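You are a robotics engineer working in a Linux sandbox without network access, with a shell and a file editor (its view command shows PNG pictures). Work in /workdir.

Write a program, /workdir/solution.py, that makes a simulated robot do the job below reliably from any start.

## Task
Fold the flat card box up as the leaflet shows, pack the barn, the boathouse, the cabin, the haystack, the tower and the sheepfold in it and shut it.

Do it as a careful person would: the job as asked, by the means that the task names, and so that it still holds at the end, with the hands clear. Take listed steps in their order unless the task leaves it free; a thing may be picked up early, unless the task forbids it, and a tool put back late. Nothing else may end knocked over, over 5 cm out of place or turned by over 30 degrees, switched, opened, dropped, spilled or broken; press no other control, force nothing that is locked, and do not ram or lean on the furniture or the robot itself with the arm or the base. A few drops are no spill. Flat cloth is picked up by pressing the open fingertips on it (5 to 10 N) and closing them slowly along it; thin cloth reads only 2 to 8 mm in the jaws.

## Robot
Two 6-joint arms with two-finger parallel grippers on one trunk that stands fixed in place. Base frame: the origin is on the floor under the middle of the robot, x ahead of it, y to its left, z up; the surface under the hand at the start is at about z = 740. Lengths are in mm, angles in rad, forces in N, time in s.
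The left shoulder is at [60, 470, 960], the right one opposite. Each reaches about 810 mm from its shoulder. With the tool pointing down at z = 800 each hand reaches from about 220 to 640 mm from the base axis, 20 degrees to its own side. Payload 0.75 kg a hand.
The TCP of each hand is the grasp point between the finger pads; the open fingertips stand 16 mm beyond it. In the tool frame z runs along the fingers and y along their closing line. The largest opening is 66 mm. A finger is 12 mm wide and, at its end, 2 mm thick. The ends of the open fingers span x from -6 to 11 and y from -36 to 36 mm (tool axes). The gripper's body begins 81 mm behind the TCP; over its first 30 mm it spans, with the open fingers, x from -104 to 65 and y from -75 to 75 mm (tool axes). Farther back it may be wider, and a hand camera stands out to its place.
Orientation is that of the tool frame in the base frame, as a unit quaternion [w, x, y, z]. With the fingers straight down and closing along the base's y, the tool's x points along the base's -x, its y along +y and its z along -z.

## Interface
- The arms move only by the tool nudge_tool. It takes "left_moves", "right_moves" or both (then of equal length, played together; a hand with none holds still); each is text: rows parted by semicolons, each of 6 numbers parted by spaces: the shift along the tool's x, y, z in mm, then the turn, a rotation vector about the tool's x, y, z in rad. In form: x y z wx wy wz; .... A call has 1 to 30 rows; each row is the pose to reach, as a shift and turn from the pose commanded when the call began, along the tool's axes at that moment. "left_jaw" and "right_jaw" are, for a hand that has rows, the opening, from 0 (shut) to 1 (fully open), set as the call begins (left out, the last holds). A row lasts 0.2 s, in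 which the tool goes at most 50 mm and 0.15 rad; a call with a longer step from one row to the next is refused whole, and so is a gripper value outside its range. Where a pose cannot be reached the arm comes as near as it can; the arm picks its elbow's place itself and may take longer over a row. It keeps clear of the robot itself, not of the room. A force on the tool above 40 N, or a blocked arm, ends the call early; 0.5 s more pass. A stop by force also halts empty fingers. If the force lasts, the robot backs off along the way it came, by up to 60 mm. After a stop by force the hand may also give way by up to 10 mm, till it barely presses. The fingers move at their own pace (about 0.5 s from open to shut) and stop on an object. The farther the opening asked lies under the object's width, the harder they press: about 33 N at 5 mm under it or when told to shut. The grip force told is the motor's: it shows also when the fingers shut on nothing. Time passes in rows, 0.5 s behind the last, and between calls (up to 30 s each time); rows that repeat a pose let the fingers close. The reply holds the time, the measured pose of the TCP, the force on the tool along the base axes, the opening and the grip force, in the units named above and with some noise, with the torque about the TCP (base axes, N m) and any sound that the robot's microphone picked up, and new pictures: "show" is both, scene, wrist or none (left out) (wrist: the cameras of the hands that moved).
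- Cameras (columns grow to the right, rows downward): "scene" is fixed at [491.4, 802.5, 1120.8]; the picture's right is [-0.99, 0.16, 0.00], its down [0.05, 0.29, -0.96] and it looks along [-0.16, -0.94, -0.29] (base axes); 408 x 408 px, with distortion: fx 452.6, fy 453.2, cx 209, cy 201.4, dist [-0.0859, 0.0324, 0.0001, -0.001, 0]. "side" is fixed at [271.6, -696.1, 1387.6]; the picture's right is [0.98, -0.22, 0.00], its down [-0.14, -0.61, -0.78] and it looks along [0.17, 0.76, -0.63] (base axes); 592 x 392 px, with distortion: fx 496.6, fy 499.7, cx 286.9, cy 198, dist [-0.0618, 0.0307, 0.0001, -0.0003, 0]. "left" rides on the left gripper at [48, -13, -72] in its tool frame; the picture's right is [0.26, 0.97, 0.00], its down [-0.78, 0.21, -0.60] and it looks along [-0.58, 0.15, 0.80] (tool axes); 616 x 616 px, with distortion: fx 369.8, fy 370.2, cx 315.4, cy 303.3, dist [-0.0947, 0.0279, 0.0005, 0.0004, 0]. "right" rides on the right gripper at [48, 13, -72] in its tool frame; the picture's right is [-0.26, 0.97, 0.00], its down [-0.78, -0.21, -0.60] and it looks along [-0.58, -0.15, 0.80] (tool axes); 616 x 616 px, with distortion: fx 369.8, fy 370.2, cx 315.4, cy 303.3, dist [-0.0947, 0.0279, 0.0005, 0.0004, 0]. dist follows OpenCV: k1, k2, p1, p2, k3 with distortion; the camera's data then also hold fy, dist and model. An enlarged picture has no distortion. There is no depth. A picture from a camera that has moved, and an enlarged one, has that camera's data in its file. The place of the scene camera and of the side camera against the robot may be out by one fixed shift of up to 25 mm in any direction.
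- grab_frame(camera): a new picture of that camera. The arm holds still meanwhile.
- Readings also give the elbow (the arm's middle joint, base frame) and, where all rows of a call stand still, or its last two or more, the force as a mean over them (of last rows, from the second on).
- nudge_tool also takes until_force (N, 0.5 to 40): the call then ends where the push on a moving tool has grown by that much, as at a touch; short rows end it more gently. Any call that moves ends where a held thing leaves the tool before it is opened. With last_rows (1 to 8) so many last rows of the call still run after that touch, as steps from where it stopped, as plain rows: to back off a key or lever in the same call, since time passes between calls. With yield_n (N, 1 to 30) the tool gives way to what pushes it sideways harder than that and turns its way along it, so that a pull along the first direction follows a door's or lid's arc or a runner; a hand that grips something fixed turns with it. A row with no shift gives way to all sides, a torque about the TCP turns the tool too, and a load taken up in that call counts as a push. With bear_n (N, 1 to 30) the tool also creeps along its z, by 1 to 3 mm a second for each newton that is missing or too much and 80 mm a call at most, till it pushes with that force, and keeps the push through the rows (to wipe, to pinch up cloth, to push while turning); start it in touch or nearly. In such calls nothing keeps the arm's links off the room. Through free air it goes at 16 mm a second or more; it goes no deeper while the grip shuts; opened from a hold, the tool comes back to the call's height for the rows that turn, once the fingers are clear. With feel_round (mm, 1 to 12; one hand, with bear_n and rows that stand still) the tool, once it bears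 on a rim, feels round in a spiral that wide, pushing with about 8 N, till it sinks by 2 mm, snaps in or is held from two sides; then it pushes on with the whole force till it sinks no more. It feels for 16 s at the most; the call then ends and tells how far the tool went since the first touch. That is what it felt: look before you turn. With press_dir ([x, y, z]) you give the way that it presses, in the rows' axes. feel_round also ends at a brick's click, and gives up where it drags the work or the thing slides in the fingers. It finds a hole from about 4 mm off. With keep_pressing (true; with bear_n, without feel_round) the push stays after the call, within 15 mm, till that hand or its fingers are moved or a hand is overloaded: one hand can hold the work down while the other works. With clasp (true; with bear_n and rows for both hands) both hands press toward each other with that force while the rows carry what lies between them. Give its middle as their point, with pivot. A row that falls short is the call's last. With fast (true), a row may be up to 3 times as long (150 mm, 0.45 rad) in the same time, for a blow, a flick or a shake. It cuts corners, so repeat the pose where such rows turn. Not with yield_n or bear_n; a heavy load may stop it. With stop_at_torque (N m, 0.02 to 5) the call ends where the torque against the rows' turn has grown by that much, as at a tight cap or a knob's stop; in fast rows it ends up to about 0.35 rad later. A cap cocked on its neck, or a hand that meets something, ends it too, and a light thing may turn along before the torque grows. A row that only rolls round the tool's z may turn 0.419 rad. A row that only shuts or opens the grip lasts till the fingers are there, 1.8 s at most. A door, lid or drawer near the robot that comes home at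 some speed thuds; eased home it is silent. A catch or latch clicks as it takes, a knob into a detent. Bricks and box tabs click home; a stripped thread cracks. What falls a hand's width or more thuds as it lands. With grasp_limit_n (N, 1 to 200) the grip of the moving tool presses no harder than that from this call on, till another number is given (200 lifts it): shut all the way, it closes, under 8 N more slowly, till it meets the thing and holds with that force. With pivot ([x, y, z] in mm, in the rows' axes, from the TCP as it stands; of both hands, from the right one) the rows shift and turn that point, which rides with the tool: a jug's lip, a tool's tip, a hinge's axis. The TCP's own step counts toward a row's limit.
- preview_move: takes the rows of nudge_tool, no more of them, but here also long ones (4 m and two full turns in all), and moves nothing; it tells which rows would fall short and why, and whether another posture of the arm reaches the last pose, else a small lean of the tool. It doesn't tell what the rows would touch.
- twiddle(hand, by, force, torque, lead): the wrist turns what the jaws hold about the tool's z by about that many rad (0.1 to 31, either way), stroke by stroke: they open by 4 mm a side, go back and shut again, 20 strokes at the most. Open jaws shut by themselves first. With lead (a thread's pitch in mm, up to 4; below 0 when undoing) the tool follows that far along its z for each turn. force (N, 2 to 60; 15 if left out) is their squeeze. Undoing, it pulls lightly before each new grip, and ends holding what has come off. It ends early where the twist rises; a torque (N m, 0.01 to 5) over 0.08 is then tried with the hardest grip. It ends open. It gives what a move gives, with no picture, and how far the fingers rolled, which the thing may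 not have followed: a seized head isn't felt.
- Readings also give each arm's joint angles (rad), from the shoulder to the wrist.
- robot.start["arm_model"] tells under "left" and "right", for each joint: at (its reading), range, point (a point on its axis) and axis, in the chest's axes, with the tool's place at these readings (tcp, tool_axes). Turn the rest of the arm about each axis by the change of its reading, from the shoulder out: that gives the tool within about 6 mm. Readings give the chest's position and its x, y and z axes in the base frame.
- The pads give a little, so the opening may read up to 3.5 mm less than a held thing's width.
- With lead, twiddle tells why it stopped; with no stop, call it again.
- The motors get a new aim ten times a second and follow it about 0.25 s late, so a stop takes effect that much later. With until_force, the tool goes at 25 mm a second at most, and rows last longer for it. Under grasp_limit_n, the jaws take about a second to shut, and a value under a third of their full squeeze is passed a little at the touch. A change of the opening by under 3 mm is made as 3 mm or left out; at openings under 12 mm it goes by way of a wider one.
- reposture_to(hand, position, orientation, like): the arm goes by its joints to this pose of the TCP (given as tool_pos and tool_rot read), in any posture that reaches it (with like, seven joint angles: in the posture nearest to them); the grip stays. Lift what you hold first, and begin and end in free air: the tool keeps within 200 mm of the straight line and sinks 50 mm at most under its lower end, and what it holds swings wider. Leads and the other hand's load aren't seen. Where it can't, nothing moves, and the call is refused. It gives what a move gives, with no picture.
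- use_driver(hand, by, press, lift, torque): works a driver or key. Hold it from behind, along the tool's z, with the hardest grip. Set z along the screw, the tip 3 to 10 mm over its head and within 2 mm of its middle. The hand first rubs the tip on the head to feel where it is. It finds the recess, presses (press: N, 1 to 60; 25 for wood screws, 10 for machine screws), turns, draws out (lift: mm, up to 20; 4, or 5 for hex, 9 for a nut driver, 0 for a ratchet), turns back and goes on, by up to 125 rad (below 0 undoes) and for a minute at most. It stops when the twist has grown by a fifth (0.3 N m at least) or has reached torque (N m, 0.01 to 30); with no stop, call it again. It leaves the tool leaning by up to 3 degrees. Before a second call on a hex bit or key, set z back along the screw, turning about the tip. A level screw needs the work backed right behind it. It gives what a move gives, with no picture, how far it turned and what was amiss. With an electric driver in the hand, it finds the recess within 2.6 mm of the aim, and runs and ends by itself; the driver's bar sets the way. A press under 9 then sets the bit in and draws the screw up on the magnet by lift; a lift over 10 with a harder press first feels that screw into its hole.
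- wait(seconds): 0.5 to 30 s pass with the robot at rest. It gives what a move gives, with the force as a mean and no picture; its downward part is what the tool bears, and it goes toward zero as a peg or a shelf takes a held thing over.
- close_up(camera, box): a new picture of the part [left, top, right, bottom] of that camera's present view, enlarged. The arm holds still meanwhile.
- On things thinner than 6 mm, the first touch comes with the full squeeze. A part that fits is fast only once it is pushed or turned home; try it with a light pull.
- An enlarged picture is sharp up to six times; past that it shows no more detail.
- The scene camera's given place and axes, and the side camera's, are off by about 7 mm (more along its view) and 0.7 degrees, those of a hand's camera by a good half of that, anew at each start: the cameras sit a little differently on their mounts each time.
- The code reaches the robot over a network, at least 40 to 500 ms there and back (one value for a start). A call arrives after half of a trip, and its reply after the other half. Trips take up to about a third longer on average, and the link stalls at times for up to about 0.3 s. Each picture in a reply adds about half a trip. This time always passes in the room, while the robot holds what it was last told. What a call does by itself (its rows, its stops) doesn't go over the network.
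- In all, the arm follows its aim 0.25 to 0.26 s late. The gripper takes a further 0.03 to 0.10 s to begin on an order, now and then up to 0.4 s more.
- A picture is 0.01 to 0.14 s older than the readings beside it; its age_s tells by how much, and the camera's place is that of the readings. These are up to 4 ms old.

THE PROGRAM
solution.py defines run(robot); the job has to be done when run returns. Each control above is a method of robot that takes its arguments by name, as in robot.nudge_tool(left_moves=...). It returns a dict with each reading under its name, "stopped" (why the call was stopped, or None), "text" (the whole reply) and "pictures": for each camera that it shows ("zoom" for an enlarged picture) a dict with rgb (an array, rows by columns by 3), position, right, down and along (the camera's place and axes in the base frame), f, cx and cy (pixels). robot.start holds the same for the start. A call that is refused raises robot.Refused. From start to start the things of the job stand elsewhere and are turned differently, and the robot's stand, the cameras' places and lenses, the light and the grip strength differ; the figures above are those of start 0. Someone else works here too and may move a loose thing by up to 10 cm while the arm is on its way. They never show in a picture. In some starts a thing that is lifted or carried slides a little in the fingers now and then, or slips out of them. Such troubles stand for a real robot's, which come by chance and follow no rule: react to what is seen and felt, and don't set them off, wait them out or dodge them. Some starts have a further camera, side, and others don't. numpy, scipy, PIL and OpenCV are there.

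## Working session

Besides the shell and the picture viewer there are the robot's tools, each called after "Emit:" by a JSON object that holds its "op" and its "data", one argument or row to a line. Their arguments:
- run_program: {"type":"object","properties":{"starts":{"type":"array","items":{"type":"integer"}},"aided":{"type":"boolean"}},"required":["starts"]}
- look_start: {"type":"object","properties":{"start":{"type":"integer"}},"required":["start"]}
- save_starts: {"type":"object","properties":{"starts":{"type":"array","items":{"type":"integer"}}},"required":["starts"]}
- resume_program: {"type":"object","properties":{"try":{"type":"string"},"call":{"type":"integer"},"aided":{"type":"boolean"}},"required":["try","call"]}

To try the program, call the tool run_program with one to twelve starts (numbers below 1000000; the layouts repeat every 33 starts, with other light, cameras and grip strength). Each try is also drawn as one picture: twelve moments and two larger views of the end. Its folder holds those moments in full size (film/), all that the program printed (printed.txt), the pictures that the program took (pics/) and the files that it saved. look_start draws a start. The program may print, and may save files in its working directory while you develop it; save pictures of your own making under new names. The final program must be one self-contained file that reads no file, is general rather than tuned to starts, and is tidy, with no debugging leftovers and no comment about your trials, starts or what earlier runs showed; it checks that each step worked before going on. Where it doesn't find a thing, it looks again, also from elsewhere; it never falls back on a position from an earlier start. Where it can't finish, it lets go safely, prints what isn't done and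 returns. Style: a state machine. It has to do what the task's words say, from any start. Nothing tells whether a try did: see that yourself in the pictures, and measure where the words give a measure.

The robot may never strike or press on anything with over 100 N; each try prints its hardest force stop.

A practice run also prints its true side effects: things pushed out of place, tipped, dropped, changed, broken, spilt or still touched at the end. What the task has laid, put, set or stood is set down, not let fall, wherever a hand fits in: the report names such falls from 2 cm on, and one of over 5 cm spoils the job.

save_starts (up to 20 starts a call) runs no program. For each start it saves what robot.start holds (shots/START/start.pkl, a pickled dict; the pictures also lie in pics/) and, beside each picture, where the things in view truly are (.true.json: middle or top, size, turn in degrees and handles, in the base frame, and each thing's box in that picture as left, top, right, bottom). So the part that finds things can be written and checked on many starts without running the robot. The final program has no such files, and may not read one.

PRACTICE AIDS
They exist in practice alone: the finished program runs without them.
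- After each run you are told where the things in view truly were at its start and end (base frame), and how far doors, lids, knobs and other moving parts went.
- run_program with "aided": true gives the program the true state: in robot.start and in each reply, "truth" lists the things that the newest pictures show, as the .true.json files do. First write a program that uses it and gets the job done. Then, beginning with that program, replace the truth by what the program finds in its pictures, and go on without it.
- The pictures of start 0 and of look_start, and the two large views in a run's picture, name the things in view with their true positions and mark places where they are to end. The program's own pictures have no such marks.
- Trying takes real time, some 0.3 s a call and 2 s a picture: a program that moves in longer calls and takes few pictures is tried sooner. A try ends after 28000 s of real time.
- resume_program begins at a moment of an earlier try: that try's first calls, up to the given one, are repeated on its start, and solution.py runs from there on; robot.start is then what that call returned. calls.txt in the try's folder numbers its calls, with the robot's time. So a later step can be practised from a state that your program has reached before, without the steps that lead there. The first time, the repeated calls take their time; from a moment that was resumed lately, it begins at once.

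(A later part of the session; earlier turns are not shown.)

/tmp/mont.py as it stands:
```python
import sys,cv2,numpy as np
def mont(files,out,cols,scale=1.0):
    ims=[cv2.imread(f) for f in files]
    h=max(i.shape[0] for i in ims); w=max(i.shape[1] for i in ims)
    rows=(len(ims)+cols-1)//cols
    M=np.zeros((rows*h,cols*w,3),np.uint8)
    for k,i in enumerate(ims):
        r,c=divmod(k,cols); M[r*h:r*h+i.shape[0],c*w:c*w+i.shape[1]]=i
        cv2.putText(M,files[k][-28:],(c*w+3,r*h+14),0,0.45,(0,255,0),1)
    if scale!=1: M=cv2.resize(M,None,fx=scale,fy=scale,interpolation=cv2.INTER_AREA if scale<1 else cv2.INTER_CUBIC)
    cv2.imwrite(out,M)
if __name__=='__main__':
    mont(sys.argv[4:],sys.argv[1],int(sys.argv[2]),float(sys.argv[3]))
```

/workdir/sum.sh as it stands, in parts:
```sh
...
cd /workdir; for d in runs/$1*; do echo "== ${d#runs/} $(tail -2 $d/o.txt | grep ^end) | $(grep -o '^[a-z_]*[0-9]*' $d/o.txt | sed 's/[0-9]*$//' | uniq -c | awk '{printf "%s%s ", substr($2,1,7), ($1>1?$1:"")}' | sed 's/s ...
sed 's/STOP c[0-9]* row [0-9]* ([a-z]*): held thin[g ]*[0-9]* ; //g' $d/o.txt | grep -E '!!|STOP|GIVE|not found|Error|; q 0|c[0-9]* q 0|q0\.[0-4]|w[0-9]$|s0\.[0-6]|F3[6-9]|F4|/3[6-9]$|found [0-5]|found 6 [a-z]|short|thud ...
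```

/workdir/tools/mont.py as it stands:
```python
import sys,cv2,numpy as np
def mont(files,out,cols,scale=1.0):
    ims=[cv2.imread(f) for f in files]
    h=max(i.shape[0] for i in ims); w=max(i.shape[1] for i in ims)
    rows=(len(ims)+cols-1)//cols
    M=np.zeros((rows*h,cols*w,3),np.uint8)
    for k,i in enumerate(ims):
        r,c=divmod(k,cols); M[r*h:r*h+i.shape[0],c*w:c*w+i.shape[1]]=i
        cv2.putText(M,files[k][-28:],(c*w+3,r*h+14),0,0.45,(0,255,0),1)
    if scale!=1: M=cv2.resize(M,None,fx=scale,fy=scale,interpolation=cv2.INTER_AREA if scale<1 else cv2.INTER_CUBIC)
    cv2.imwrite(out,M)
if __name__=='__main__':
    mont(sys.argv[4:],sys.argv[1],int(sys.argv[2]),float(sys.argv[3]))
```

Emit:
{"op": "run_program", "data": {
  "starts": [88,75,93,87,68,78],
  "aided": true
}}

```text
start 88: the program ran to its end; ended at 1503 s after 578 calls; force stops 1, the hardest at 40 N; side effects: post rick was dropped, not set down; post pen was dropped, not set down; haystack was let fall 12 cm into its place; sheepfold was let fall 6 cm into its place; picture: runs/072_start88/film.png
truly, at the start (base frame, mm): flat card box middle [297.0, 130.0, 741.0], turned -21.0 degrees; barn middle [516.0, 185.0, 752.0], turned 75.0 degrees; flat card box inside top [298.0, 132.0, 743.0], turned -21.0 degrees; boathouse middle [483.0, -44.0, 752.0], turned 34.0 degrees; cabin middle [587.0, -135.0, 751.0], turned -50.0 degrees; haystack middle [587.0, 309.0, 752.0], turned -116.0 degrees; tower middle [545.0, -211.0, 751.0], turned 129.0 degrees; sheepfold middle [514.0, 36.0, 748.0], turned 126.0 degrees; flat card box right front ear middle [360.0, -4.0, 741.0], turned to -0.0 degrees (shut 90.0, open 0.0); flat card box inner wall middle [241.0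, -16.0, 741.0], turned to -0.0 degrees (shut 90.0, open 0.0); flat card box wall top middle [251.0, 9.0, 741.0], turned to -0.0 degrees (shut 90.0, open 0.0); flat card box front wall middle [261.0, 35.0, 741.0], turned to -0.0 degrees (shut 90.0, open 0.0); green lead middle [323.0, -308.0, 742.0]; flat card box right side middle [396.0, 92.0, 741.0], turned to -0.0 degrees (shut 90.0, open 0.0); flat card box back wall middle [333.0, 225.0, 741.0], turned to -0.0 degrees (shut 90.0, open 0.0); flat card box lid middle [368.0, 314.0, 741.0], turned to -0.0 degrees (shut 90.0, open 0.0)
truly, at the end (base frame, mm): flat card box middle [396.0, -52.0, 741.0], turned 0.0 degrees; barn middle [397.0, -17.0, 755.0], turned 75.0 degrees; flat card box inside top [396.0, -50.0, 743.0], turned 0.0 degrees; boathouse middle [355.0, -25.0, 755.0], turned -114.0 degrees; cabin middle [393.0, -74.0, 754.0], turned -124.0 degrees; haystack middle [543.0, 62.0, 725.0], turned -62.0 degrees; tower middle [440.0, -71.0, 754.0], turned 135.0 degrees; sheepfold middle [530.0, -70.0, 752.0], turned -75.0 degrees; flat card box lid flap middle [395.0, 170.0, 883.0], turned to 61.1 degrees (shut 90.0, open 0.0); flat card box left lid wing middle [320.0, 108.0, 834.0], turned to 94.4 degrees (shut 90.0, open 0.0); flat card box lid middle [395.0, 118.0, 818.0], turned to 0.0 degrees (shut 90.0, open 0.0); flat card box right lid wing middle [471.0, 109.0, 835.0], turned to 94.2 degrees (shut 90.0, open 0.0); flat card box right front ear middle [448.0, -125.0, 766.0], turned to 89.6 degrees (shut 90.0, open 0.0); flat card box wall top middle [396.0, -125.0, 791.0], turned to 86.4 degrees (shut 90.0, open 0.0); flat card box front wall middle [396.0, -128.0, 766.0], turned to 89.4 degrees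 (shut 90.0, open 0.0); flat card box inner wall middle [396.0, -121.0, 767.0], turned to 92.8 degrees (shut 90.0, open 0.0)
truly, parts that move: flat card box right front ear turns from 90 (shut) to 0 (open) degrees: -0 at the start, -75.9 to 148.7 on the way, 89.6 at the end; flat card box inner wall turns from 90 (shut) to 0 (open) degrees: -0 at the start, -0 to 110 on the way, 92.8 at the end; flat card box wall top turns from 90 (shut) to 0 (open) degrees: -0 at the start, -0 to 97.9 on the way, 86.4 at the end; flat card box front wall turns from 90 (shut) to 0 (open) degrees: -0 at the start, -0.3 to 90.6 on the way, 89.4 at the end; flat card box right side turns from 90 (shut) to 0 (open) degrees: -0 at the start, -0 to 160.1 on the way, 90.5 at the end; flat card box back wall turns from 90 (shut) to 0 (open) degrees: -0 at the start, -0.8 to 39.4 on the way, 39.4 at the end; flat card box lid turns from 90 (shut) to 0 (open) degrees: -0 at the start, -2.8 to 5.4 on the way, 0 at the end; flat card box left side turns from 90 (shut) to 0 (open) degrees: 0 at the start, 0 to 157.8 on the way, 90.1 at the end

start 75: the program ran to its end; ended at 1347 s after 493 calls; force stops 1, the hardest at 40 N; side effects: post boathouse was dropped, not set down; boathouse was let fall 10 cm into its place; picture: runs/072_start75/film.png
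truly, at the start (base frame, mm): flat card box middle [298.0, -15.0, 741.0], turned 39.0 degrees; barn middle [470.0, 194.0, 752.0], turned 65.0 degrees; flat card box inside top [297.0, -14.0, 743.0], turned 39.0 degrees; boathouse middle [546.0, 135.0, 752.0], turned 49.0 degrees; cabin middle [580.0, 222.0, 751.0], turned -22.0 degrees; haystack middle [574.0, 61.0, 752.0], turned -37.0 degrees; tower middle [460.0, 75.0, 751.0], turned -107.0 degrees; sheepfold middle [523.0, -94.0, 748.0], turned 98.0 degrees; flat card box left side middle [216.0, -82.0, 741.0], turned to 0.0 degrees (shut 90.0, open 0.0); flat card box front wall middle [362.0, -93.0, 741.0], turned to -0.0 degrees (shut 90.0, open 0.0); flat card box left front ear middle [281.0, -161.0, 741.0], turned to -0.0 degrees (shut 90.0, open 0.0); flat card box wall top middle [380.0, -115.0, 741.0], turned to -0.0 degrees (shut 90.0, open 0.0); flat card box inner wall middle [397.0, -136.0, 741.0], turned to -0.0 degrees (shut 90.0, open 0.0); flat card box back wall middle [234.0, 63.0, 741.0], turned to -0.0 degrees (shut 90.0, open 0.0); flat card box left back ear middle [152.0, -4.0, 741.0], turned to 0.0 degrees (shut 90.0, open 0.0); flat card box right back ear middle [316.0, 130.0, 741.0], turned to 0.0 degrees (shut 90.0, open 0.0)
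truly, at the end (base frame, mm): flat card box middle [383.0, -44.0, 741.0], turned -1.0 degrees; barn middle [385.0, -61.0, 755.0], turned 92.0 degrees; flat card box inside top [383.0, -42.0, 743.0], turned -1.0 degrees; boathouse middle [347.0, -35.0, 754.0], turned 48.0 degrees; cabin middle [344.0, -70.0, 754.0], turned 80.0 degrees; haystack middle [423.0, -62.0, 755.0], turned -38.0 degrees; tower middle [428.0, -12.0, 754.0], turned 53.0 degrees; sheepfold middle [382.0, -15.0, 751.0], turned 96.0 degrees; flat card box wall top middle [382.0, -118.0, 790.0], turned to 92.6 degrees (shut 90.0, open 0.0); flat card box lid flap middle [382.0, -109.0, 770.0], turned to 86.9 degrees (shut 90.0, open 0.0); flat card box front wall middle [382.0, -121.0, 766.0], turned to 89.4 degrees (shut 90.0, open 0.0); flat card box left front ear middle [330.0, -117.0, 766.0], turned to 89.6 degrees (shut 90.0, open 0.0); flat card box inner wall middle [382.0, -114.0, 766.0], turned to 86.5 degrees (shut 90.0, open 0.0); flat card box lid middle [383.0, -37.0, 790.0], turned to 92.7 degrees (shut 90.0, open 0.0); flat card box right front ear middle [434.0, -118.0, 766.0], turned to 89.6 degrees (shut 90.0, open 0.0); flat card box back wall middle [384.0, 34.0, 766.0], turned to 87.4 degrees (shut 90.0, open 0.0)
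truly, parts that move: flat card box left side turns from 90 (shut) to 0 (open) degrees: 0 at the start, 0 to 159.2 on the way, 90.1 at the end; flat card box front wall turns from 90 (shut) to 0 (open) degrees: -0 at the start, -0.2 to 90.6 on the way, 89.4 at the end; flat card box left front ear turns from 90 (shut) to 0 (open) degrees: -0 at the start, -73.3 to 145.4 on the way, 89.6 at the end; flat card box wall top turns from 90 (shut) to 0 (open) degrees: -0 at the start, -0 to 98.4 on the way, 92.6 at the end; flat card box inner wall turns from 90 (shut) to 0 (open) degrees: -0 at the start, -0 to 111.2 on the way, 86.5 at the end; flat card box back wall turns from 90 (shut) to 0 (open) degrees: -0 at the start, -0.7 to 90.5 on the way, 87.4 at the end; flat card box left back ear turns from 90 (shut) to 0 (open) degrees: 0 at the start, -73.3 to 158.5 on the way, 89.4 at the end; flat card box right back ear turns from 90 (shut) to 0 (open) degrees: 0 at the start, -73.2 to 154 on the way, 89.5 at the end

start 93: the program ran to its end; ended at 1439 s after 581 calls; force stops 0; side effects: post cabin was dropped, not set down; cabin was let fall 13 cm into its place; picture: runs/072_start93/film.png
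truly, at the start (base frame, mm): flat card box middle [322.0, -15.0, 741.0], turned 10.0 degrees; barn middle [522.0, 106.0, 752.0], turned 102.0 degrees; flat card box inside top [322.0, -13.0, 743.0], turned 10.0 degrees; boathouse middle [545.0, 171.0, 752.0], turned 18.0 degrees; cabin middle [550.0, 305.0, 751.0], turned -118.0 degrees; haystack middle [496.0, 25.0, 752.0], turned -173.0 degrees; tower middle [514.0, -156.0, 751.0], turned -145.0 degrees; sheepfold middle [557.0, -7.0, 748.0], turned 24.0 degrees; flat card box front wall middle [340.0, -115.0, 741.0], turned to -0.0 degrees (shut 90.0, open 0.0); flat card box wall top middle [344.0, -142.0, 741.0], turned to -0.0 degrees (shut 90.0, open 0.0); flat card box inner wall middle [349.0, -169.0, 741.0], turned to 0.0 degrees (shut 90.0, open 0.0); flat card box right front ear middle [444.0, -98.0, 741.0], turned to -0.0 degrees (shut 90.0, open 0.0); flat card box left front ear middle [235.0, -134.0, 741.0], turned to -0.0 degrees (shut 90.0, open 0.0); flat card box right side middle [427.0, 3.0, 741.0], turned to -0.0 degrees (shut 90.0, open 0.0); flat card box left side middle [218.0, -33.0, 741.0], turned to -0.0 degrees (shut 90.0, open 0.0); flat card box right lid wing middle [383.0, 199.0, 741.0], turned to 0.0 degrees (shut 90.0, open 0.0)
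truly, at the end (base frame, mm): flat card box middle [385.0, -44.0, 741.0], turned 0.0 degrees; barn middle [343.0, -65.0, 755.0], turned 119.0 degrees; flat card box inside top [385.0, -43.0, 743.0], turned 0.0 degrees; boathouse middle [426.0, -61.0, 754.0], turned -46.0 degrees; cabin middle [392.0, 88.0, 751.0], turned 147.0 degrees; haystack middle [381.0, -62.0, 755.0], turned -172.0 degrees; tower middle [385.0, -16.0, 754.0], turned -162.0 degrees; sheepfold middle [428.0, -17.0, 751.0], turned 9.0 degrees; flat card box lid flap middle [387.0, 175.0, 885.0], turned to 59.5 degrees (shut 90.0, open 0.0); flat card box left lid wing middle [310.0, 115.0, 836.0], turned to 92.3 degrees (shut 90.0, open 0.0); flat card box lid middle [386.0, 124.0, 819.0], turned to 0.1 degrees (shut 90.0, open 0.0); flat card box right lid wing middle [463.0, 114.0, 836.0], turned to 90.8 degrees (shut 90.0, open 0.0); flat card box right front ear middle [437.0, -118.0, 766.0], turned to 89.6 degrees (shut 90.0, open 0.0); flat card box wall top middle [384.0, -118.0, 791.0], turned to 84.5 degrees (shut 90.0, open 0.0); flat card box front wall middle [384.0, -121.0, 766.0], turned to 89.4 degrees (shut 90.0, open 0.0); flat card box inner wall middle [385.0, -114.0, 767.0], turned to 94.6 degrees (shut 90.0, open 0.0)
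truly, parts that move: flat card box front wall turns from 90 (shut) to 0 (open) degrees: -0 at the start, -0.6 to 90.6 on the way, 89.4 at the end; flat card box wall top turns from 90 (shut) to 0 (open) degrees: -0 at the start, -0 to 98.3 on the way, 84.5 at the end; flat card box inner wall turns from 90 (shut) to 0 (open) degrees: 0 at the start, 0 to 112.7 on the way, 94.6 at the end; flat card box right front ear turns from 90 (shut) to 0 (open) degrees: -0 at the start, -78.7 to 148.1 on the way, 89.6 at the end; flat card box left front ear turns from 90 (shut) to 0 (open) degrees: -0 at the start, -74.5 to 143.9 on the way, 89.6 at the end; flat card box right side turns from 90 (shut) to 0 (open) degrees: -0 at the start, -0 to 160.9 on the way, 90.3 at the end; flat card box left side turns from 90 (shut) to 0 (open) degrees: -0 at the start, -0 to 159.6 on the way, 90 at the end; flat card box right lid wing turns from 90 (shut) to 0 (open) degrees: 0 at the start, 0 to 159.7 on the way, 90.8 at the end

start 87: the program ran to its end; ended at 1420 s after 499 calls; force stops 0; side effects: none; picture: runs/072_start87/film.png
truly, at the start (base frame, mm): flat card box middle [279.0, 45.0, 741.0], turned -16.0 degrees; barn middle [526.0, 205.0, 752.0], turned -56.0 degrees; flat card box inside top [279.0, 46.0, 743.0], turned -16.0 degrees; boathouse middle [516.0, 135.0, 752.0], turned -43.0 degrees; cabin middle [582.0, -108.0, 751.0], turned -140.0 degrees; haystack middle [551.0, 82.0, 752.0], turned -95.0 degrees; tower middle [421.0, -176.0, 751.0], turned 121.0 degrees; sheepfold middle [546.0, -35.0, 748.0], turned 5.0 degrees; flat card box back wall middle [306.0, 142.0, 741.0], turned to -0.0 degrees (shut 90.0, open 0.0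); flat card box lid middle [331.0, 235.0, 741.0], turned to -0.0 degrees (shut 90.0, open 0.0); flat card box right back ear middle [408.0, 113.0, 741.0], turned to 0.0 degrees (shut 90.0, open 0.0); flat card box right front ear middle [353.0, -82.0, 741.0], turned to -0.0 degrees (shut 90.0, open 0.0); flat card box right lid wing middle [425.0, 212.0, 741.0], turned to 0.0 degrees (shut 90.0, open 0.0); flat card box left back ear middle [204.0, 170.0, 741.0], turned to 0.0 degrees (shut 90.0, open 0.0); flat card box left lid wing middle [240.0, 263.0, 741.0], turned to 0.0 degrees (shut 90.0, open 0.0); flat card box right side middle [381.0, 16.0, 741.0], turned to -0.0 degrees (shut 90.0, open 0.0)
truly, at the end (base frame, mm): flat card box middle [386.0, -63.0, 741.0], turned -1.0 degrees; barn middle [383.0, -83.0, 755.0], turned 19.0 degrees; flat card box inside top [386.0, -61.0, 743.0], turned -1.0 degrees; boathouse middle [344.0, -44.0, 755.0], turned -86.0 degrees; cabin middle [384.0, -36.0, 754.0], turned -140.0 degrees; haystack middle [426.0, -32.0, 755.0], turned -50.0 degrees; tower middle [336.0, -89.0, 755.0], turned 37.0 degrees; sheepfold middle [426.0, -85.0, 751.0], turned -19.0 degrees; flat card box wall top middle [385.0, -137.0, 790.0], turned to 92.5 degrees (shut 90.0, open 0.0); flat card box lid flap middle [385.0, -128.0, 770.0], turned to 86.8 degrees (shut 90.0, open 0.0); flat card box front wall middle [384.0, -140.0, 766.0], turned to 89.4 degrees (shut 90.0, open 0.0); flat card box left front ear middle [332.0, -135.0, 766.0], turned to 89.6 degrees (shut 90.0, open 0.0); flat card box inner wall middle [385.0, -133.0, 766.0], turned to 86.7 degrees (shut 90.0, open 0.0); flat card box lid middle [386.0, -56.0, 790.0],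 turned to 92.8 degrees (shut 90.0, open 0.0); flat card box right front ear middle [437.0, -138.0, 766.0], turned to 89.6 degrees (shut 90.0, open 0.0); flat card box back wall middle [388.0, 15.0, 766.0], turned to 87.5 degrees (shut 90.0, open 0.0)
truly, parts that move: flat card box back wall turns from 90 (shut) to 0 (open) degrees: -0 at the start, -1 to 90.5 on the way, 87.5 at the end; flat card box lid turns from 90 (shut) to 0 (open) degrees: -0 at the start, -3.8 to 92.8 on the way, 92.8 at the end; flat card box right back ear turns from 90 (shut) to 0 (open) degrees: 0 at the start, -78.3 to 152.2 on the way, 89.4 at the end; flat card box right front ear turns from 90 (shut) to 0 (open) degrees: -0 at the start, -78.4 to 146.9 on the way, 89.6 at the end; flat card box right lid wing turns from 90 (shut) to 0 (open) degrees: 0 at the start, 0 to 160.9 on the way, 95.6 at the end; flat card box left back ear turns from 90 (shut) to 0 (open) degrees: 0 at the start, -72.8 to 159.2 on the way, 89.4 at the end; flat card box left lid wing turns from 90 (shut) to 0 (open) degrees: 0 at the start, -0.2 to 160 on the way, 95.5 at the end; flat card box right side turns from 90 (shut) to 0 (open) degrees: -0 at the start, -0 to 160.8 on the way, 90 at the end

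start 68: the program ran to its end; ended at 1137 s after 498 calls; force stops 0; side effects: post cabin was dropped, not set down; cabin was let fall 10 cm into its place; picture: runs/072_start68/film.png
truly, at the start (base frame, mm): flat card box middle [300.0, -103.0, 741.0], turned 27.0 degrees; barn middle [482.0, 13.0, 752.0], turned -140.0 degrees; flat card box inside top [300.0, -102.0, 743.0], turned 27.0 degrees; boathouse middle [505.0, -132.0, 752.0], turned 101.0 degrees; cabin middle [502.0, 115.0, 751.0], turned -158.0 degrees; haystack middle [423.0, 57.0, 752.0], turned -29.0 degrees; tower middle [511.0, -251.0, 751.0], turned -24.0 degrees; sheepfold middle [450.0, -269.0, 748.0], turned 2.0 degrees; flat card box inner wall middle [370.0, -243.0, 741.0], turned to -0.0 degrees (shut 90.0, open 0.0); flat card box wall top middle [358.0, -219.0, 741.0], turned to -0.0 degrees (shut 90.0, open 0.0); flat card box front wall middle [346.0, -194.0, 741.0], turned to -0.0 degrees (shut 90.0, open 0.0); flat card box right lid wing middle [296.0, 119.0, 741.0], turned to 0.0 degrees (shut 90.0, open 0.0); flat card box right back ear middle [350.0, 34.0, 741.0], turned to 0.0 degrees (shut 90.0, open 0.0); green lead middle [323.0, -408.0, 742.0]; flat card box left front ear middle [251.0, -242.0, 741.0], turned to -0.0 degrees (shut 90.0, open 0.0); flat card box right front ear middle [441.0, -147.0, 741.0], turned to -0.0 degrees (shut 90.0, open 0.0)
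truly, at the end (base frame, mm): flat card box middle [385.0, -76.0, 741.0], turned 0.0 degrees; barn middle [341.0, -100.0, 755.0], turned -83.0 degrees; flat card box inside top [385.0, -74.0, 743.0], turned 0.0 degrees; boathouse middle [389.0, -106.0, 755.0], turned 98.0 degrees; cabin middle [345.0, -49.0, 752.0], turned -118.0 degrees; haystack middle [428.0, -45.0, 755.0], turned 98.0 degrees; tower middle [431.0, -99.0, 755.0], turned 178.0 degrees; sheepfold middle [384.0, -48.0, 751.0], turned 1.0 degrees; flat card box wall top middle [385.0, -150.0, 790.0], turned to 92.7 degrees (shut 90.0, open 0.0); flat card box lid flap middle [385.0, -141.0, 770.0], turned to 86.8 degrees (shut 90.0, open 0.0); flat card box front wall middle [385.0, -153.0, 766.0], turned to 89.4 degrees (shut 90.0, open 0.0); flat card box inner wall middle [385.0, -146.0, 766.0], turned to 86.5 degrees (shut 90.0, open 0.0); flat card box left front ear middle [333.0, -149.0, 766.0], turned to 89.6 degrees (shut 90.0, open 0.0); flat card box lid middle [385.0, -69.0, 790.0], turned to 92.8 degrees (shut 90.0, open 0.0); flat card box right front ear middle [437.0, -149.0, 766.0], turned to 89.6 degrees (shut 90.0, open 0.0); flat card box back wall middle [385.0, 2.0, 766.0], turned to 87.4 degrees (shut 90.0, open 0.0)
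truly, parts that move: flat card box inner wall turns from 90 (shut) to 0 (open) degrees: -0 at the start, -0 to 111.1 on the way, 86.5 at the end; flat card box wall top turns from 90 (shut) to 0 (open) degrees: -0 at the start, -0 to 98.3 on the way, 92.7 at the end; flat card box front wall turns from 90 (shut) to 0 (open) degrees: -0 at the start, -0.3 to 90.6 on the way, 89.4 at the end; flat card box right lid wing turns from 90 (shut) to 0 (open) degrees: 0 at the start, 0 to 158 on the way, 90.6 at the end; flat card box right back ear turns from 90 (shut) to 0 (open) degrees: 0 at the start, -78.9 to 153.7 on the way, 89.5 at the end; flat card box left front ear turns from 90 (shut) to 0 (open) degrees: -0 at the start, -71.8 to 144.9 on the way, 89.6 at the end; flat card box right front ear turns from 90 (shut) to 0 (open) degrees: -0 at the start, -78.9 to 146.8 on the way, 89.6 at the end; flat card box left side turns from 90 (shut) to 0 (open) degrees: -0 at the start, -0 to 158.8 on the way, 90 at the end

start 78: the program ran to its end; ended at 1883 s after 797 calls; force stops 1, the hardest at 42 N; side effects: none; picture: runs/072_start78/film.png
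truly, at the start (base frame, mm): flat card box middle [383.0, -34.0, 741.0], turned 3.0 degrees; barn middle [566.0, 57.0, 752.0], turned 108.0 degrees; flat card box inside top [383.0, -32.0, 743.0], turned 3.0 degrees; boathouse middle [581.0, -50.0, 752.0], turned 137.0 degrees; cabin middle [560.0, 119.0, 751.0], turned -20.0 degrees; haystack middle [566.0, 204.0, 752.0], turned 23.0 degrees; tower middle [548.0, -189.0, 751.0], turned -15.0 degrees; sheepfold middle [478.0, -300.0, 748.0], turned 115.0 degrees; flat card box left front ear middle [282.0, -141.0, 741.0], turned to -0.0 degrees (shut 90.0, open 0.0); flat card box front wall middle [388.0, -135.0, 741.0], turned to -0.0 degrees (shut 90.0, open 0.0); flat card box wall top middle [389.0, -163.0, 741.0], turned to -0.0 degrees (shut 90.0, open 0.0); flat card box inner wall middle [390.0, -190.0, 741.0], turned to 0.0 degrees (shut 90.0, open 0.0); flat card box left side middle [277.0, -39.0, 741.0], turned to -0.0 degrees (shut 90.0, open 0.0); flat card box right front ear middle [494.0, -131.0, 741.0], turned to -0.0 degrees (shut 90.0, open 0.0); flat card box right side middle [489.0, -29.0, 741.0], turned to -0.0 degrees (shut 90.0, open 0.0); flat card box left back ear middle [272.0, 62.0, 741.0], turned to 0.0 degrees (shut 90.0, open 0.0)
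truly, at the end (base frame, mm): flat card box middle [395.0, -53.0, 741.0], turned 0.0 degrees; barn middle [352.0, -26.0, 755.0], turned -152.0 degrees; flat card box inside top [395.0, -51.0, 743.0], turned 0.0 degrees; boathouse middle [353.0, -80.0, 752.0], turned -125.0 degrees; cabin middle [359.0, 10.0, 754.0], turned 2.0 degrees; haystack middle [370.0, -104.0, 760.0], turned -116.0 degrees; tower middle [330.0, -4.0, 754.0], turned 1.0 degrees; sheepfold middle [328.0, -60.0, 751.0], turned 91.0 degrees; flat card box left side middle [314.0, -53.0, 766.0], turned to 89.4 degrees (shut 90.0, open 0.0); flat card box wall top middle [396.0, -126.0, 790.0], turned to 92.6 degrees (shut 90.0, open 0.0); flat card box lid flap middle [394.0, 178.0, 873.0], turned to 59.9 degrees (shut 90.0, open 0.0); flat card box left front ear middle [344.0, -127.0, 766.0], turned to 89.6 degrees (shut 90.0, open 0.0); flat card box left back ear middle [341.0, 21.0, 766.0], turned to 88.7 degrees (shut 90.0, open 0.0); flat card box inner wall middle [396.0, -122.0, 766.0], turned to 86.5 degrees (shut 90.0, open 0.0); flat card box front wall middle [396.0, -130.0, 766.0], turned to 89.4 degrees (shut 90.0, open 0.0); flat card box left lid wing middle [319.0, 113.0, 829.0], turned to 95.0 degrees (shut 90.0, open 0.0)
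truly, parts that move: flat card box left front ear turns from 90 (shut) to 0 (open) degrees: -0 at the start, -71.3 to 145.3 on the way, 89.6 at the end; flat card box front wall turns from 90 (shut) to 0 (open) degrees: -0 at the start, -0.3 to 90.5 on the way, 89.4 at the end; flat card box wall top turns from 90 (shut) to 0 (open) degrees: -0 at the start, -0 to 98.3 on the way, 92.6 at the end; flat card box inner wall turns from 90 (shut) to 0 (open) degrees: 0 at the start, 0 to 110.2 on the way, 86.5 at the end; flat card box left side turns from 90 (shut) to 0 (open) degrees: -0 at the start, -0 to 158.6 on the way, 89.4 at the end; flat card box right front ear turns from 90 (shut) to 0 (open) degrees: -0 at the start, -77.7 to 145.6 on the way, 89.6 at the end; flat card box right side turns from 90 (shut) to 0 (open) degrees: -0 at the start, -0 to 160.6 on the way, 90.1 at the end; flat card box left back ear turns from 90 (shut) to 0 (open) degrees: 0 at the start, -71.3 to 158.2 on the way, 88.7 at the end
```

```bash
cd /workdir
for s in 88 93; do echo == $s; sed 's/STOP c[0-9]* row [0-9]* ([a-z]*): held thin[g ]*[0-9]* ; //g' runs/072_start$s/o.txt | cut -c1-230 | grep -v -E "^(survey|flap|back_ears|front_ears)"; done
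```

```text
== 88

measure1 c12 box [377 -32   0]
sides1 c28 box [393 -46   4]  LS 92= LFE -37= LBE -35/-37 F32/24
sides2 c64 STOP c84 row 3 (left): force on t 2090 ; box [342 -51  -1]  RS 95 RFE -42= RBE -41 F32/27
front_wall1 c157 box [384 -48   2]  FW 53/50 WT 20/22
roll_over1 c177 c193 heard: click, click ; box [385 -48   1]  RS 90 FW 90= WT 91/85 IW 89/94
back_wall1 c227 box [385 -54   1]  LFE 81/90 BW 41
wings1 c240 box [383 -52   3]  RW 95
wings2 c262 box [387 -51   0]  LBE 88 LW 94
search1 c301 found 6 ; box [386 -51   0]  LFE 80/90
pick1 c313 grasp haystack l c1 t0 o44 [577 310] ; q0.84 [  0   0 -64] z12 ; w27
place1 c320 DROP [537.6 180.7 872.6] ; c322 heard: thud
search2 c326 found 5 ; found 5 ; box [386 -51   0]  RFE 83/90
pick2 c344 grasp barn l c2 t8 o40 [504 188] ; q0.88 [ 0  0 -2] z12 ; w23
place2 c351 s0.88 ; q0.80 [1 0 3] z15
pick3 c363 grasp tower r c3 t24 o40 [ 532 -203] ; q0.82 [1 1 5] z11 ; w23
place3 c370 s0.84 ; q0.55 [ 1  1 -9] z14
pick4 c382 grasp cabin r c3 t-16 o44 [ 578 -130] ; q0.79 [2 3 2] z11 ; w27
place4 c389 s0.90 ; q0.74 [0 0 4] z14
pick5 c401 grasp boathouse r c4 t24 o50 [531 -47] ; q0.88 [1 1 2] z12 ; w33
place5 c408 s0.89 ; q0.73 [1 0 0] z15
pick6 c421 grasp sheepfold r c11 t-40 o50 [539   8] ; q0.63 [0 3 0] z8 ; w33
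place6 c428 DROP [474.7   1.3 815.9]
search3 c434 found 5 she[-10   0  -3] ; found 4 ; box [385 -50   0]
search4 c452 found 4 ; found 4 ; box [386 -49   0]
search5 c470 found 5 she[-10   0  -3] ; found 4 ; box [385 -49   0]
search6 c488 found 5 she[-10   0  -3] ; found 4 ; box [386 -49   0]
search7 c506 found 5 she[-10  -1  -3] ; found 4 ; box [386 -49   0]
search8 c524 found 5 she[-10   0  -3] ; found 4 ; box [386 -49   0]
search9 c542 found 5 she[-10  -1  -3] ; found 4 ; box [386 -49   0]
search10 c560 found 4 ; found 4 ; box [385 -50   0]
pick14 c578 GIVE UP search
end search c578 t1502 cpu 346
== 93

measure1 c12 box [386 -39   7]
sides1 c28 box [388 -41   7]  LS 94= LFE -42= LBE -39/-41
sides2 c55 box [344 -43   2]  RS 95 RFE -45= RBE -44
front_wall1 c134 box [381 -46   0]  FW 53/50 WT 25/27
roll_over1 c154 c176 heard: click, click ; box [381 -46   0]  RFE 83/90 FW 90= WT 90/84 IW 89/96
back_wall1 c204 box [382 -53  -1]  BW 40
wings1 c217 box [381 -51   0]  LFE 81/90 RW 92
wings2 c241 box [383 -51  -2]  LW 92
search1 c278 found 6 cab[ 7 -2 -2] ; box [383 -50  -1]  LFE 81/90
pick1 c290 grasp tower r c0 t0 o40 [ 516 -172] ; q0.60 [-1 -2 -2] z11 ; w23
place1 c297 s0.89 ; q0.59 [1 1 5] z14
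pick2 c309 grasp cabin l c1 t0 o36 [555 299] ; q0.88 [ 5 -2 -2] z11 ; w19
place2 c316 DROP [508.8  99.9 874.9] ; c318 heard: thud
search2 c322 found 5 ; found 5 ; box [381 -50  -2]  LFE 81/90
pick3 c340 grasp boathouse l c2 t0 o38 [548 163] ; q0.88 [ 5 -2  0] z12 ; w0
search3 c348 found 5 ; found 5 ; box [381 -51  -2]
pick4 c366 grasp haystack l c6 t-24 o44 [526  20] ; q0.79 [ 2 -4 -8] z12 ; w27
place3 c373 s0.82 ; q0.81 [ 0  0 -8] z15
pick5 c385 grasp sheepfold r c5 t32 o40 [548 -19] ; q0.59 [ 1 -3  0] z8 ; w23
place4 c392 s0.90 ; q0.69 [ 0 -1 -3] z11
pick6 c404 grasp barn l c11 t16 o54 [541 100] ; q0.89 [ 3 -2 -2] z12 ; w40
place5 c411 s0.94 ; q0.84 [-1  0  1] z15
pick7 c423 grasp boathouse l c1 t-8 o38 [586 205] ; q0.84 [ 4 -2 -1] z12 ; w21
place6 c430 DROP [514.8  35.7 814.2]
search4 c436 found 5 ; found 5 ; box [382 -50  -2]
pick8 c454 grasp boathouse r c16 t-32 o41 [508  29] ; q0.38 [ 7 -2 -2] z11 ; w24
place7 c461 s0.87 ; q0.47 [-1 -1 -2] z14
search5 c473 found 5 ; found 5 ; box [382 -51  -1]
search6 c491 found 5 ; found 5 ; box [382 -51  -2]  LFE 80/90 IW 94=
search7 c509 found 5 ; found 5 ; box [382 -51  -1]
search8 c527 found 5 ; found 5 ; box [382 -50  -2]  LFE 80/90
search9 c545 found 5 ; found 5 ; box [382 -50  -2]
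search10 c563 found 5 ; found 5 ; box [382 -51  -1]
pick15 c581 GIVE UP search
end search c581 t1438 cpu 323
```

```bash
cd /workdir && for s in 78 87 75; do echo == $s; sed 's/STOP c[0-9]* row [0-9]* ([a-z]*): held thin[g ]*[0-9]* ; //g' runs/072_start$s/o.txt | cut -c1-200 | grep -v -E "^(survey|flap|back_|front_|wings|measure|roll|sides1)" | grep -v -E "^place.* s0\.[89][0-9] ; q0\.[5-9][0-9] [^;]*$"; done; ls runs/072_start88/pics | tail -8
```

```text
== 78

sides2 c68 box [329 -56  -1]  RS 95 RFE -44= RBE -43
search1 c301 found 6 ; box [382 -56   0]
pick1 c313 grasp tower r c0 t0 o40 [ 544 -192] ; q0.52 [-1 -1 -1] z11 ; w23
pick2 c332 grasp haystack l c1 t0 o44 [565 198] ; q0.86 [  1  -1 -23] z12 ; w26
place2 c339 DROP [520.9  90.5 810.6]
search2 c345 found 6 hay[  6  -3 -48] ; found 6 hay[  5  -4 -48] ; box [382 -55   0]
pick3 c363 grasp sheepfold r c1 t16 o40 [ 473 -298] ; q0.52 [-2  0 -1] z8 ; w24
pick4 c382 grasp cabin l c2 t-16 o36 [560 115] ; q0.85 [1 0 2] z11 ; w19
pick5 c401 grasp boathouse r c6 t24 o50 [576 -58] ; q0.88 [0 1 1] z12 ; w33
place5 c408 DROP [353.2 -23.3 816.2]
search3 c415 found 6 hay[  6  -3 -48] ; found 6 hay[  5  -4 -48] ; box [383 -55   0]  LFE 86/90
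pick6 c433 grasp barn l c7 t-24 o43 [565  56] ; q0.67 [ 1 -1  0] z12 ; w23
pick7 c452 grasp haystack l c2 t-16 o44 [543  71] ; q0.84 [  6  -5 -43] z14 ; w26
pick8 c471 grasp boathouse r c37 t0 o45 [323 -23] ; q0.71 [ 4  1 -1] z12 ; w28
place8 c478 s0.22 ; not found ; !! place: the box is not to be seen 1940 1683
recover1 c487 box [384 -56   0]
search4 c496 found 6 ; found 6 ; box [392 -57  -1]  IW 87=
pick9 c514 grasp sheepfold l c23 t-16 o36 [322 -57] ; q0.39 [ 1 -2 -2] z11 ; w28
place9 c521 s0.17 ; not found ; !! place: the box is not to be seen 1940 1683
recover2 c530 box [392 -57  -1]
search5 c539 found 6 cab[  4   0 -89] ; found 5 ; box [395 -67  -7]  RBE 86= LBE 89 BW 35=
pick10 c557 grasp sheepfold r c0 t0 o40 [326 -58] ; q0.49 [0 1 1] z11 ; w26
place10 c564 s0.17 ; not found ; !! place: the box is not to be seen 1940 1683
recover3 c573 box [395 -67  -7]
search6 c582 found 6 cab[  4   2 -90] ; found 6 ; box [395 -65  -6]
pick11 c600 grasp sheepfold r c0 t0 o40 [327 -58] ; q0.49 [0 1 0] z11 ; w26
place11 c607 s0.16 ; not found ; !! place: the box is not to be seen 1940 1683
recover4 c616 box [395 -65  -6]
search7 c625 found 6 tow[ 3  5 84] cab[  4   0 -90] ; found 6 ; box [395 -67  -6]
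pick12 c643 grasp sheepfold r c0 t0 o40 [327 -60] ; q0.50 [-1  1  0] z11 ; w26
place12 c650 s0.16 ; not found ; !! place: the box is not to be seen 1940 1683
recover5 c659 box [395 -67  -6]
search8 c668 found 6 tow[  2   4 -90] cab[  4   0 -90] ; found 6 ; box [395 -65  -6]
pick13 c686 grasp sheepfold r c0 t0 o40 [327 -59] ; q0.49 [0 1 4] z11 ; w27
place13 c693 s0.15 ; not found ; !! place: the box is not to be seen 1940 1683
recover6 c702 box [395 -65  -6]
search9 c711 found 6 tow[ 2  5 86] ; found 6 tow[ 1  4 86] ; box [395 -61  -2]
pick14 c729 grasp sheepfold r c0 t0 o40 [326 -62] ; q0.48 [0 1 2] z11 ; w26
place14 c736 s0.15 ; not found ; !! place: the box is not to be seen 1940 1683
recover7 c745 box [395 -61  -2]
search10 c754 found 6 cab[ 4  2 89] ; found 6 cab[ 4  4 89] ; box [394 -55   0]
pick15 c772 grasp sheepfold r c0 t0 o40 [326 -64] ; q0.52 [-1  1 -1] z11 ; w26
place15 c779 s0.13 ; not found ; !! place: the box is not to be seen 1940 1683
recover8 c788 box [394 -55   0] ; GIVE UP search
end search c797 t1883 cpu 332
== 87

sides2 c64 box [341 -48   0]  RS 96 RFE -44= RBE -44
search1 c289 found 6 ; box [386 -56   0]  LFE 86/90
pick1 c301 grasp tower r c0 t0 o40 [ 490 -191] ; q0.64 [ 1  0 -2] z11 ; w23
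place1 c308 DROP [ 456.2 -149.5  816.4]
search2 c314 found 6 ; found 6 ; box [386 -56  -1]  WT 95/92
pick2 c332 grasp cabin r c2 t-24 o36 [ 583 -104] ; q0.83 [2 2 2] z11 ; w19
pick3 c351 grasp barn l c3 t8 o54 [528 210] ; q0.90 [-1  1  2] z12 ; w37
pick4 c370 grasp haystack l c3 t-16 o44 [551  86] ; q0.78 [  1   0 -85] z12 ; w27
pick5 c389 grasp sheepfold r c4 t32 o40 [539 -32] ; q0.56 [0 1 1] z8 ; w23
place5 c396 DROP [448.9 -70.3 820. ]
search3 c402 found 6 ; found 6 ; box [387 -56  -1]
pick6 c420 grasp boathouse l c5 t16 o50 [522 140] ; q0.89 [-1  1  3] z12 ; w33
pick7 c439 grasp tower r c1 t16 o40 [ 512 -213] ; q0.58 [2 1 2] z12 ; w21
place7 c446 s0.88 ; q0.37 [  1  -1 -20] z15
pick8 c458 grasp sheepfold r c2 t16 o40 [440 -66] ; q0.70 [-1  0  2] z11 ; w23
place8 c465 s0.88 ; tow q0.38 [  1  -1 -20] z15 ; q0.68 [2 1 1] z11
shut1 c477 box [386 -60  -1]  RBE 84 IW 91/87 BW 88= lid 91/93 F 90/87
end done c499 t1419 cpu 118
== 75

sides2 c65 STOP c85 row 3 (left): force on t 2090 ; box [335 -43   1]  RS 94 RFE -39= RBE -38
search1 c300 found 6 ; box [383 -43  -1]  LFE 86/90 IW 84/86
pick1 c312 grasp cabin l c1 t-8 o36 [583 216] ; q0.87 [ 3 -1  0] z11 ; w19
place1 c319 DROP [560.3 178.7 835.5] ; c321 heard: thud
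search2 c325 found 6 ; found 6 ; box [383 -44  -1]  WT 94=
pick2 c343 grasp barn l c2 t16 o40 [512 199] ; q0.88 [ 2  0 -1] z12 ; w23
pick3 c362 grasp sheepfold r c2 t16 o40 [ 549 -110] ; q0.53 [-1 -1  0] z8 ; w23
pick4 c381 grasp haystack l c5 t-24 o44 [574  57] ; q0.81 [ 2 -3 37] z12 ; w27
pick5 c400 grasp boathouse l c7 t8 o38 [549 133] ; q0.89 [ 2 -1 -1] z12 ; w23
place5 c407 DROP [356.6 -59.2 848.9]
search3 c413 found 6 ; found 6 ; box [383 -44  -1]
pick6 c431 grasp tower l c24 t16 o53 [521  86] ; q0.65 [ 1  0 -2] z11 ; w38
pick7 c451 grasp cabin l c1 t-8 o36 [571 199] ; q0.88 [ 2  0 -1] z11 ; w19
shut1 c471 box [382 -47  -1]  LS 94 RBE 85 IW 92/86 BW 88= lid 91= F 88/87
end done c493 t1346 cpu 116
636_left.json
636_left.png
636_right.json
636_right.png
638_left.json
638_left.png
638_right.json
638_right.png
```

```bash
cd /workdir && ls runs/072_start88/pics/*.png | tail -16 | head -8 | tr '\n' ' ' > /tmp/l; python3 tools/mont.py v/a.png 4 0.55 $(cat /tmp/l)
```

```text
(no output)
```

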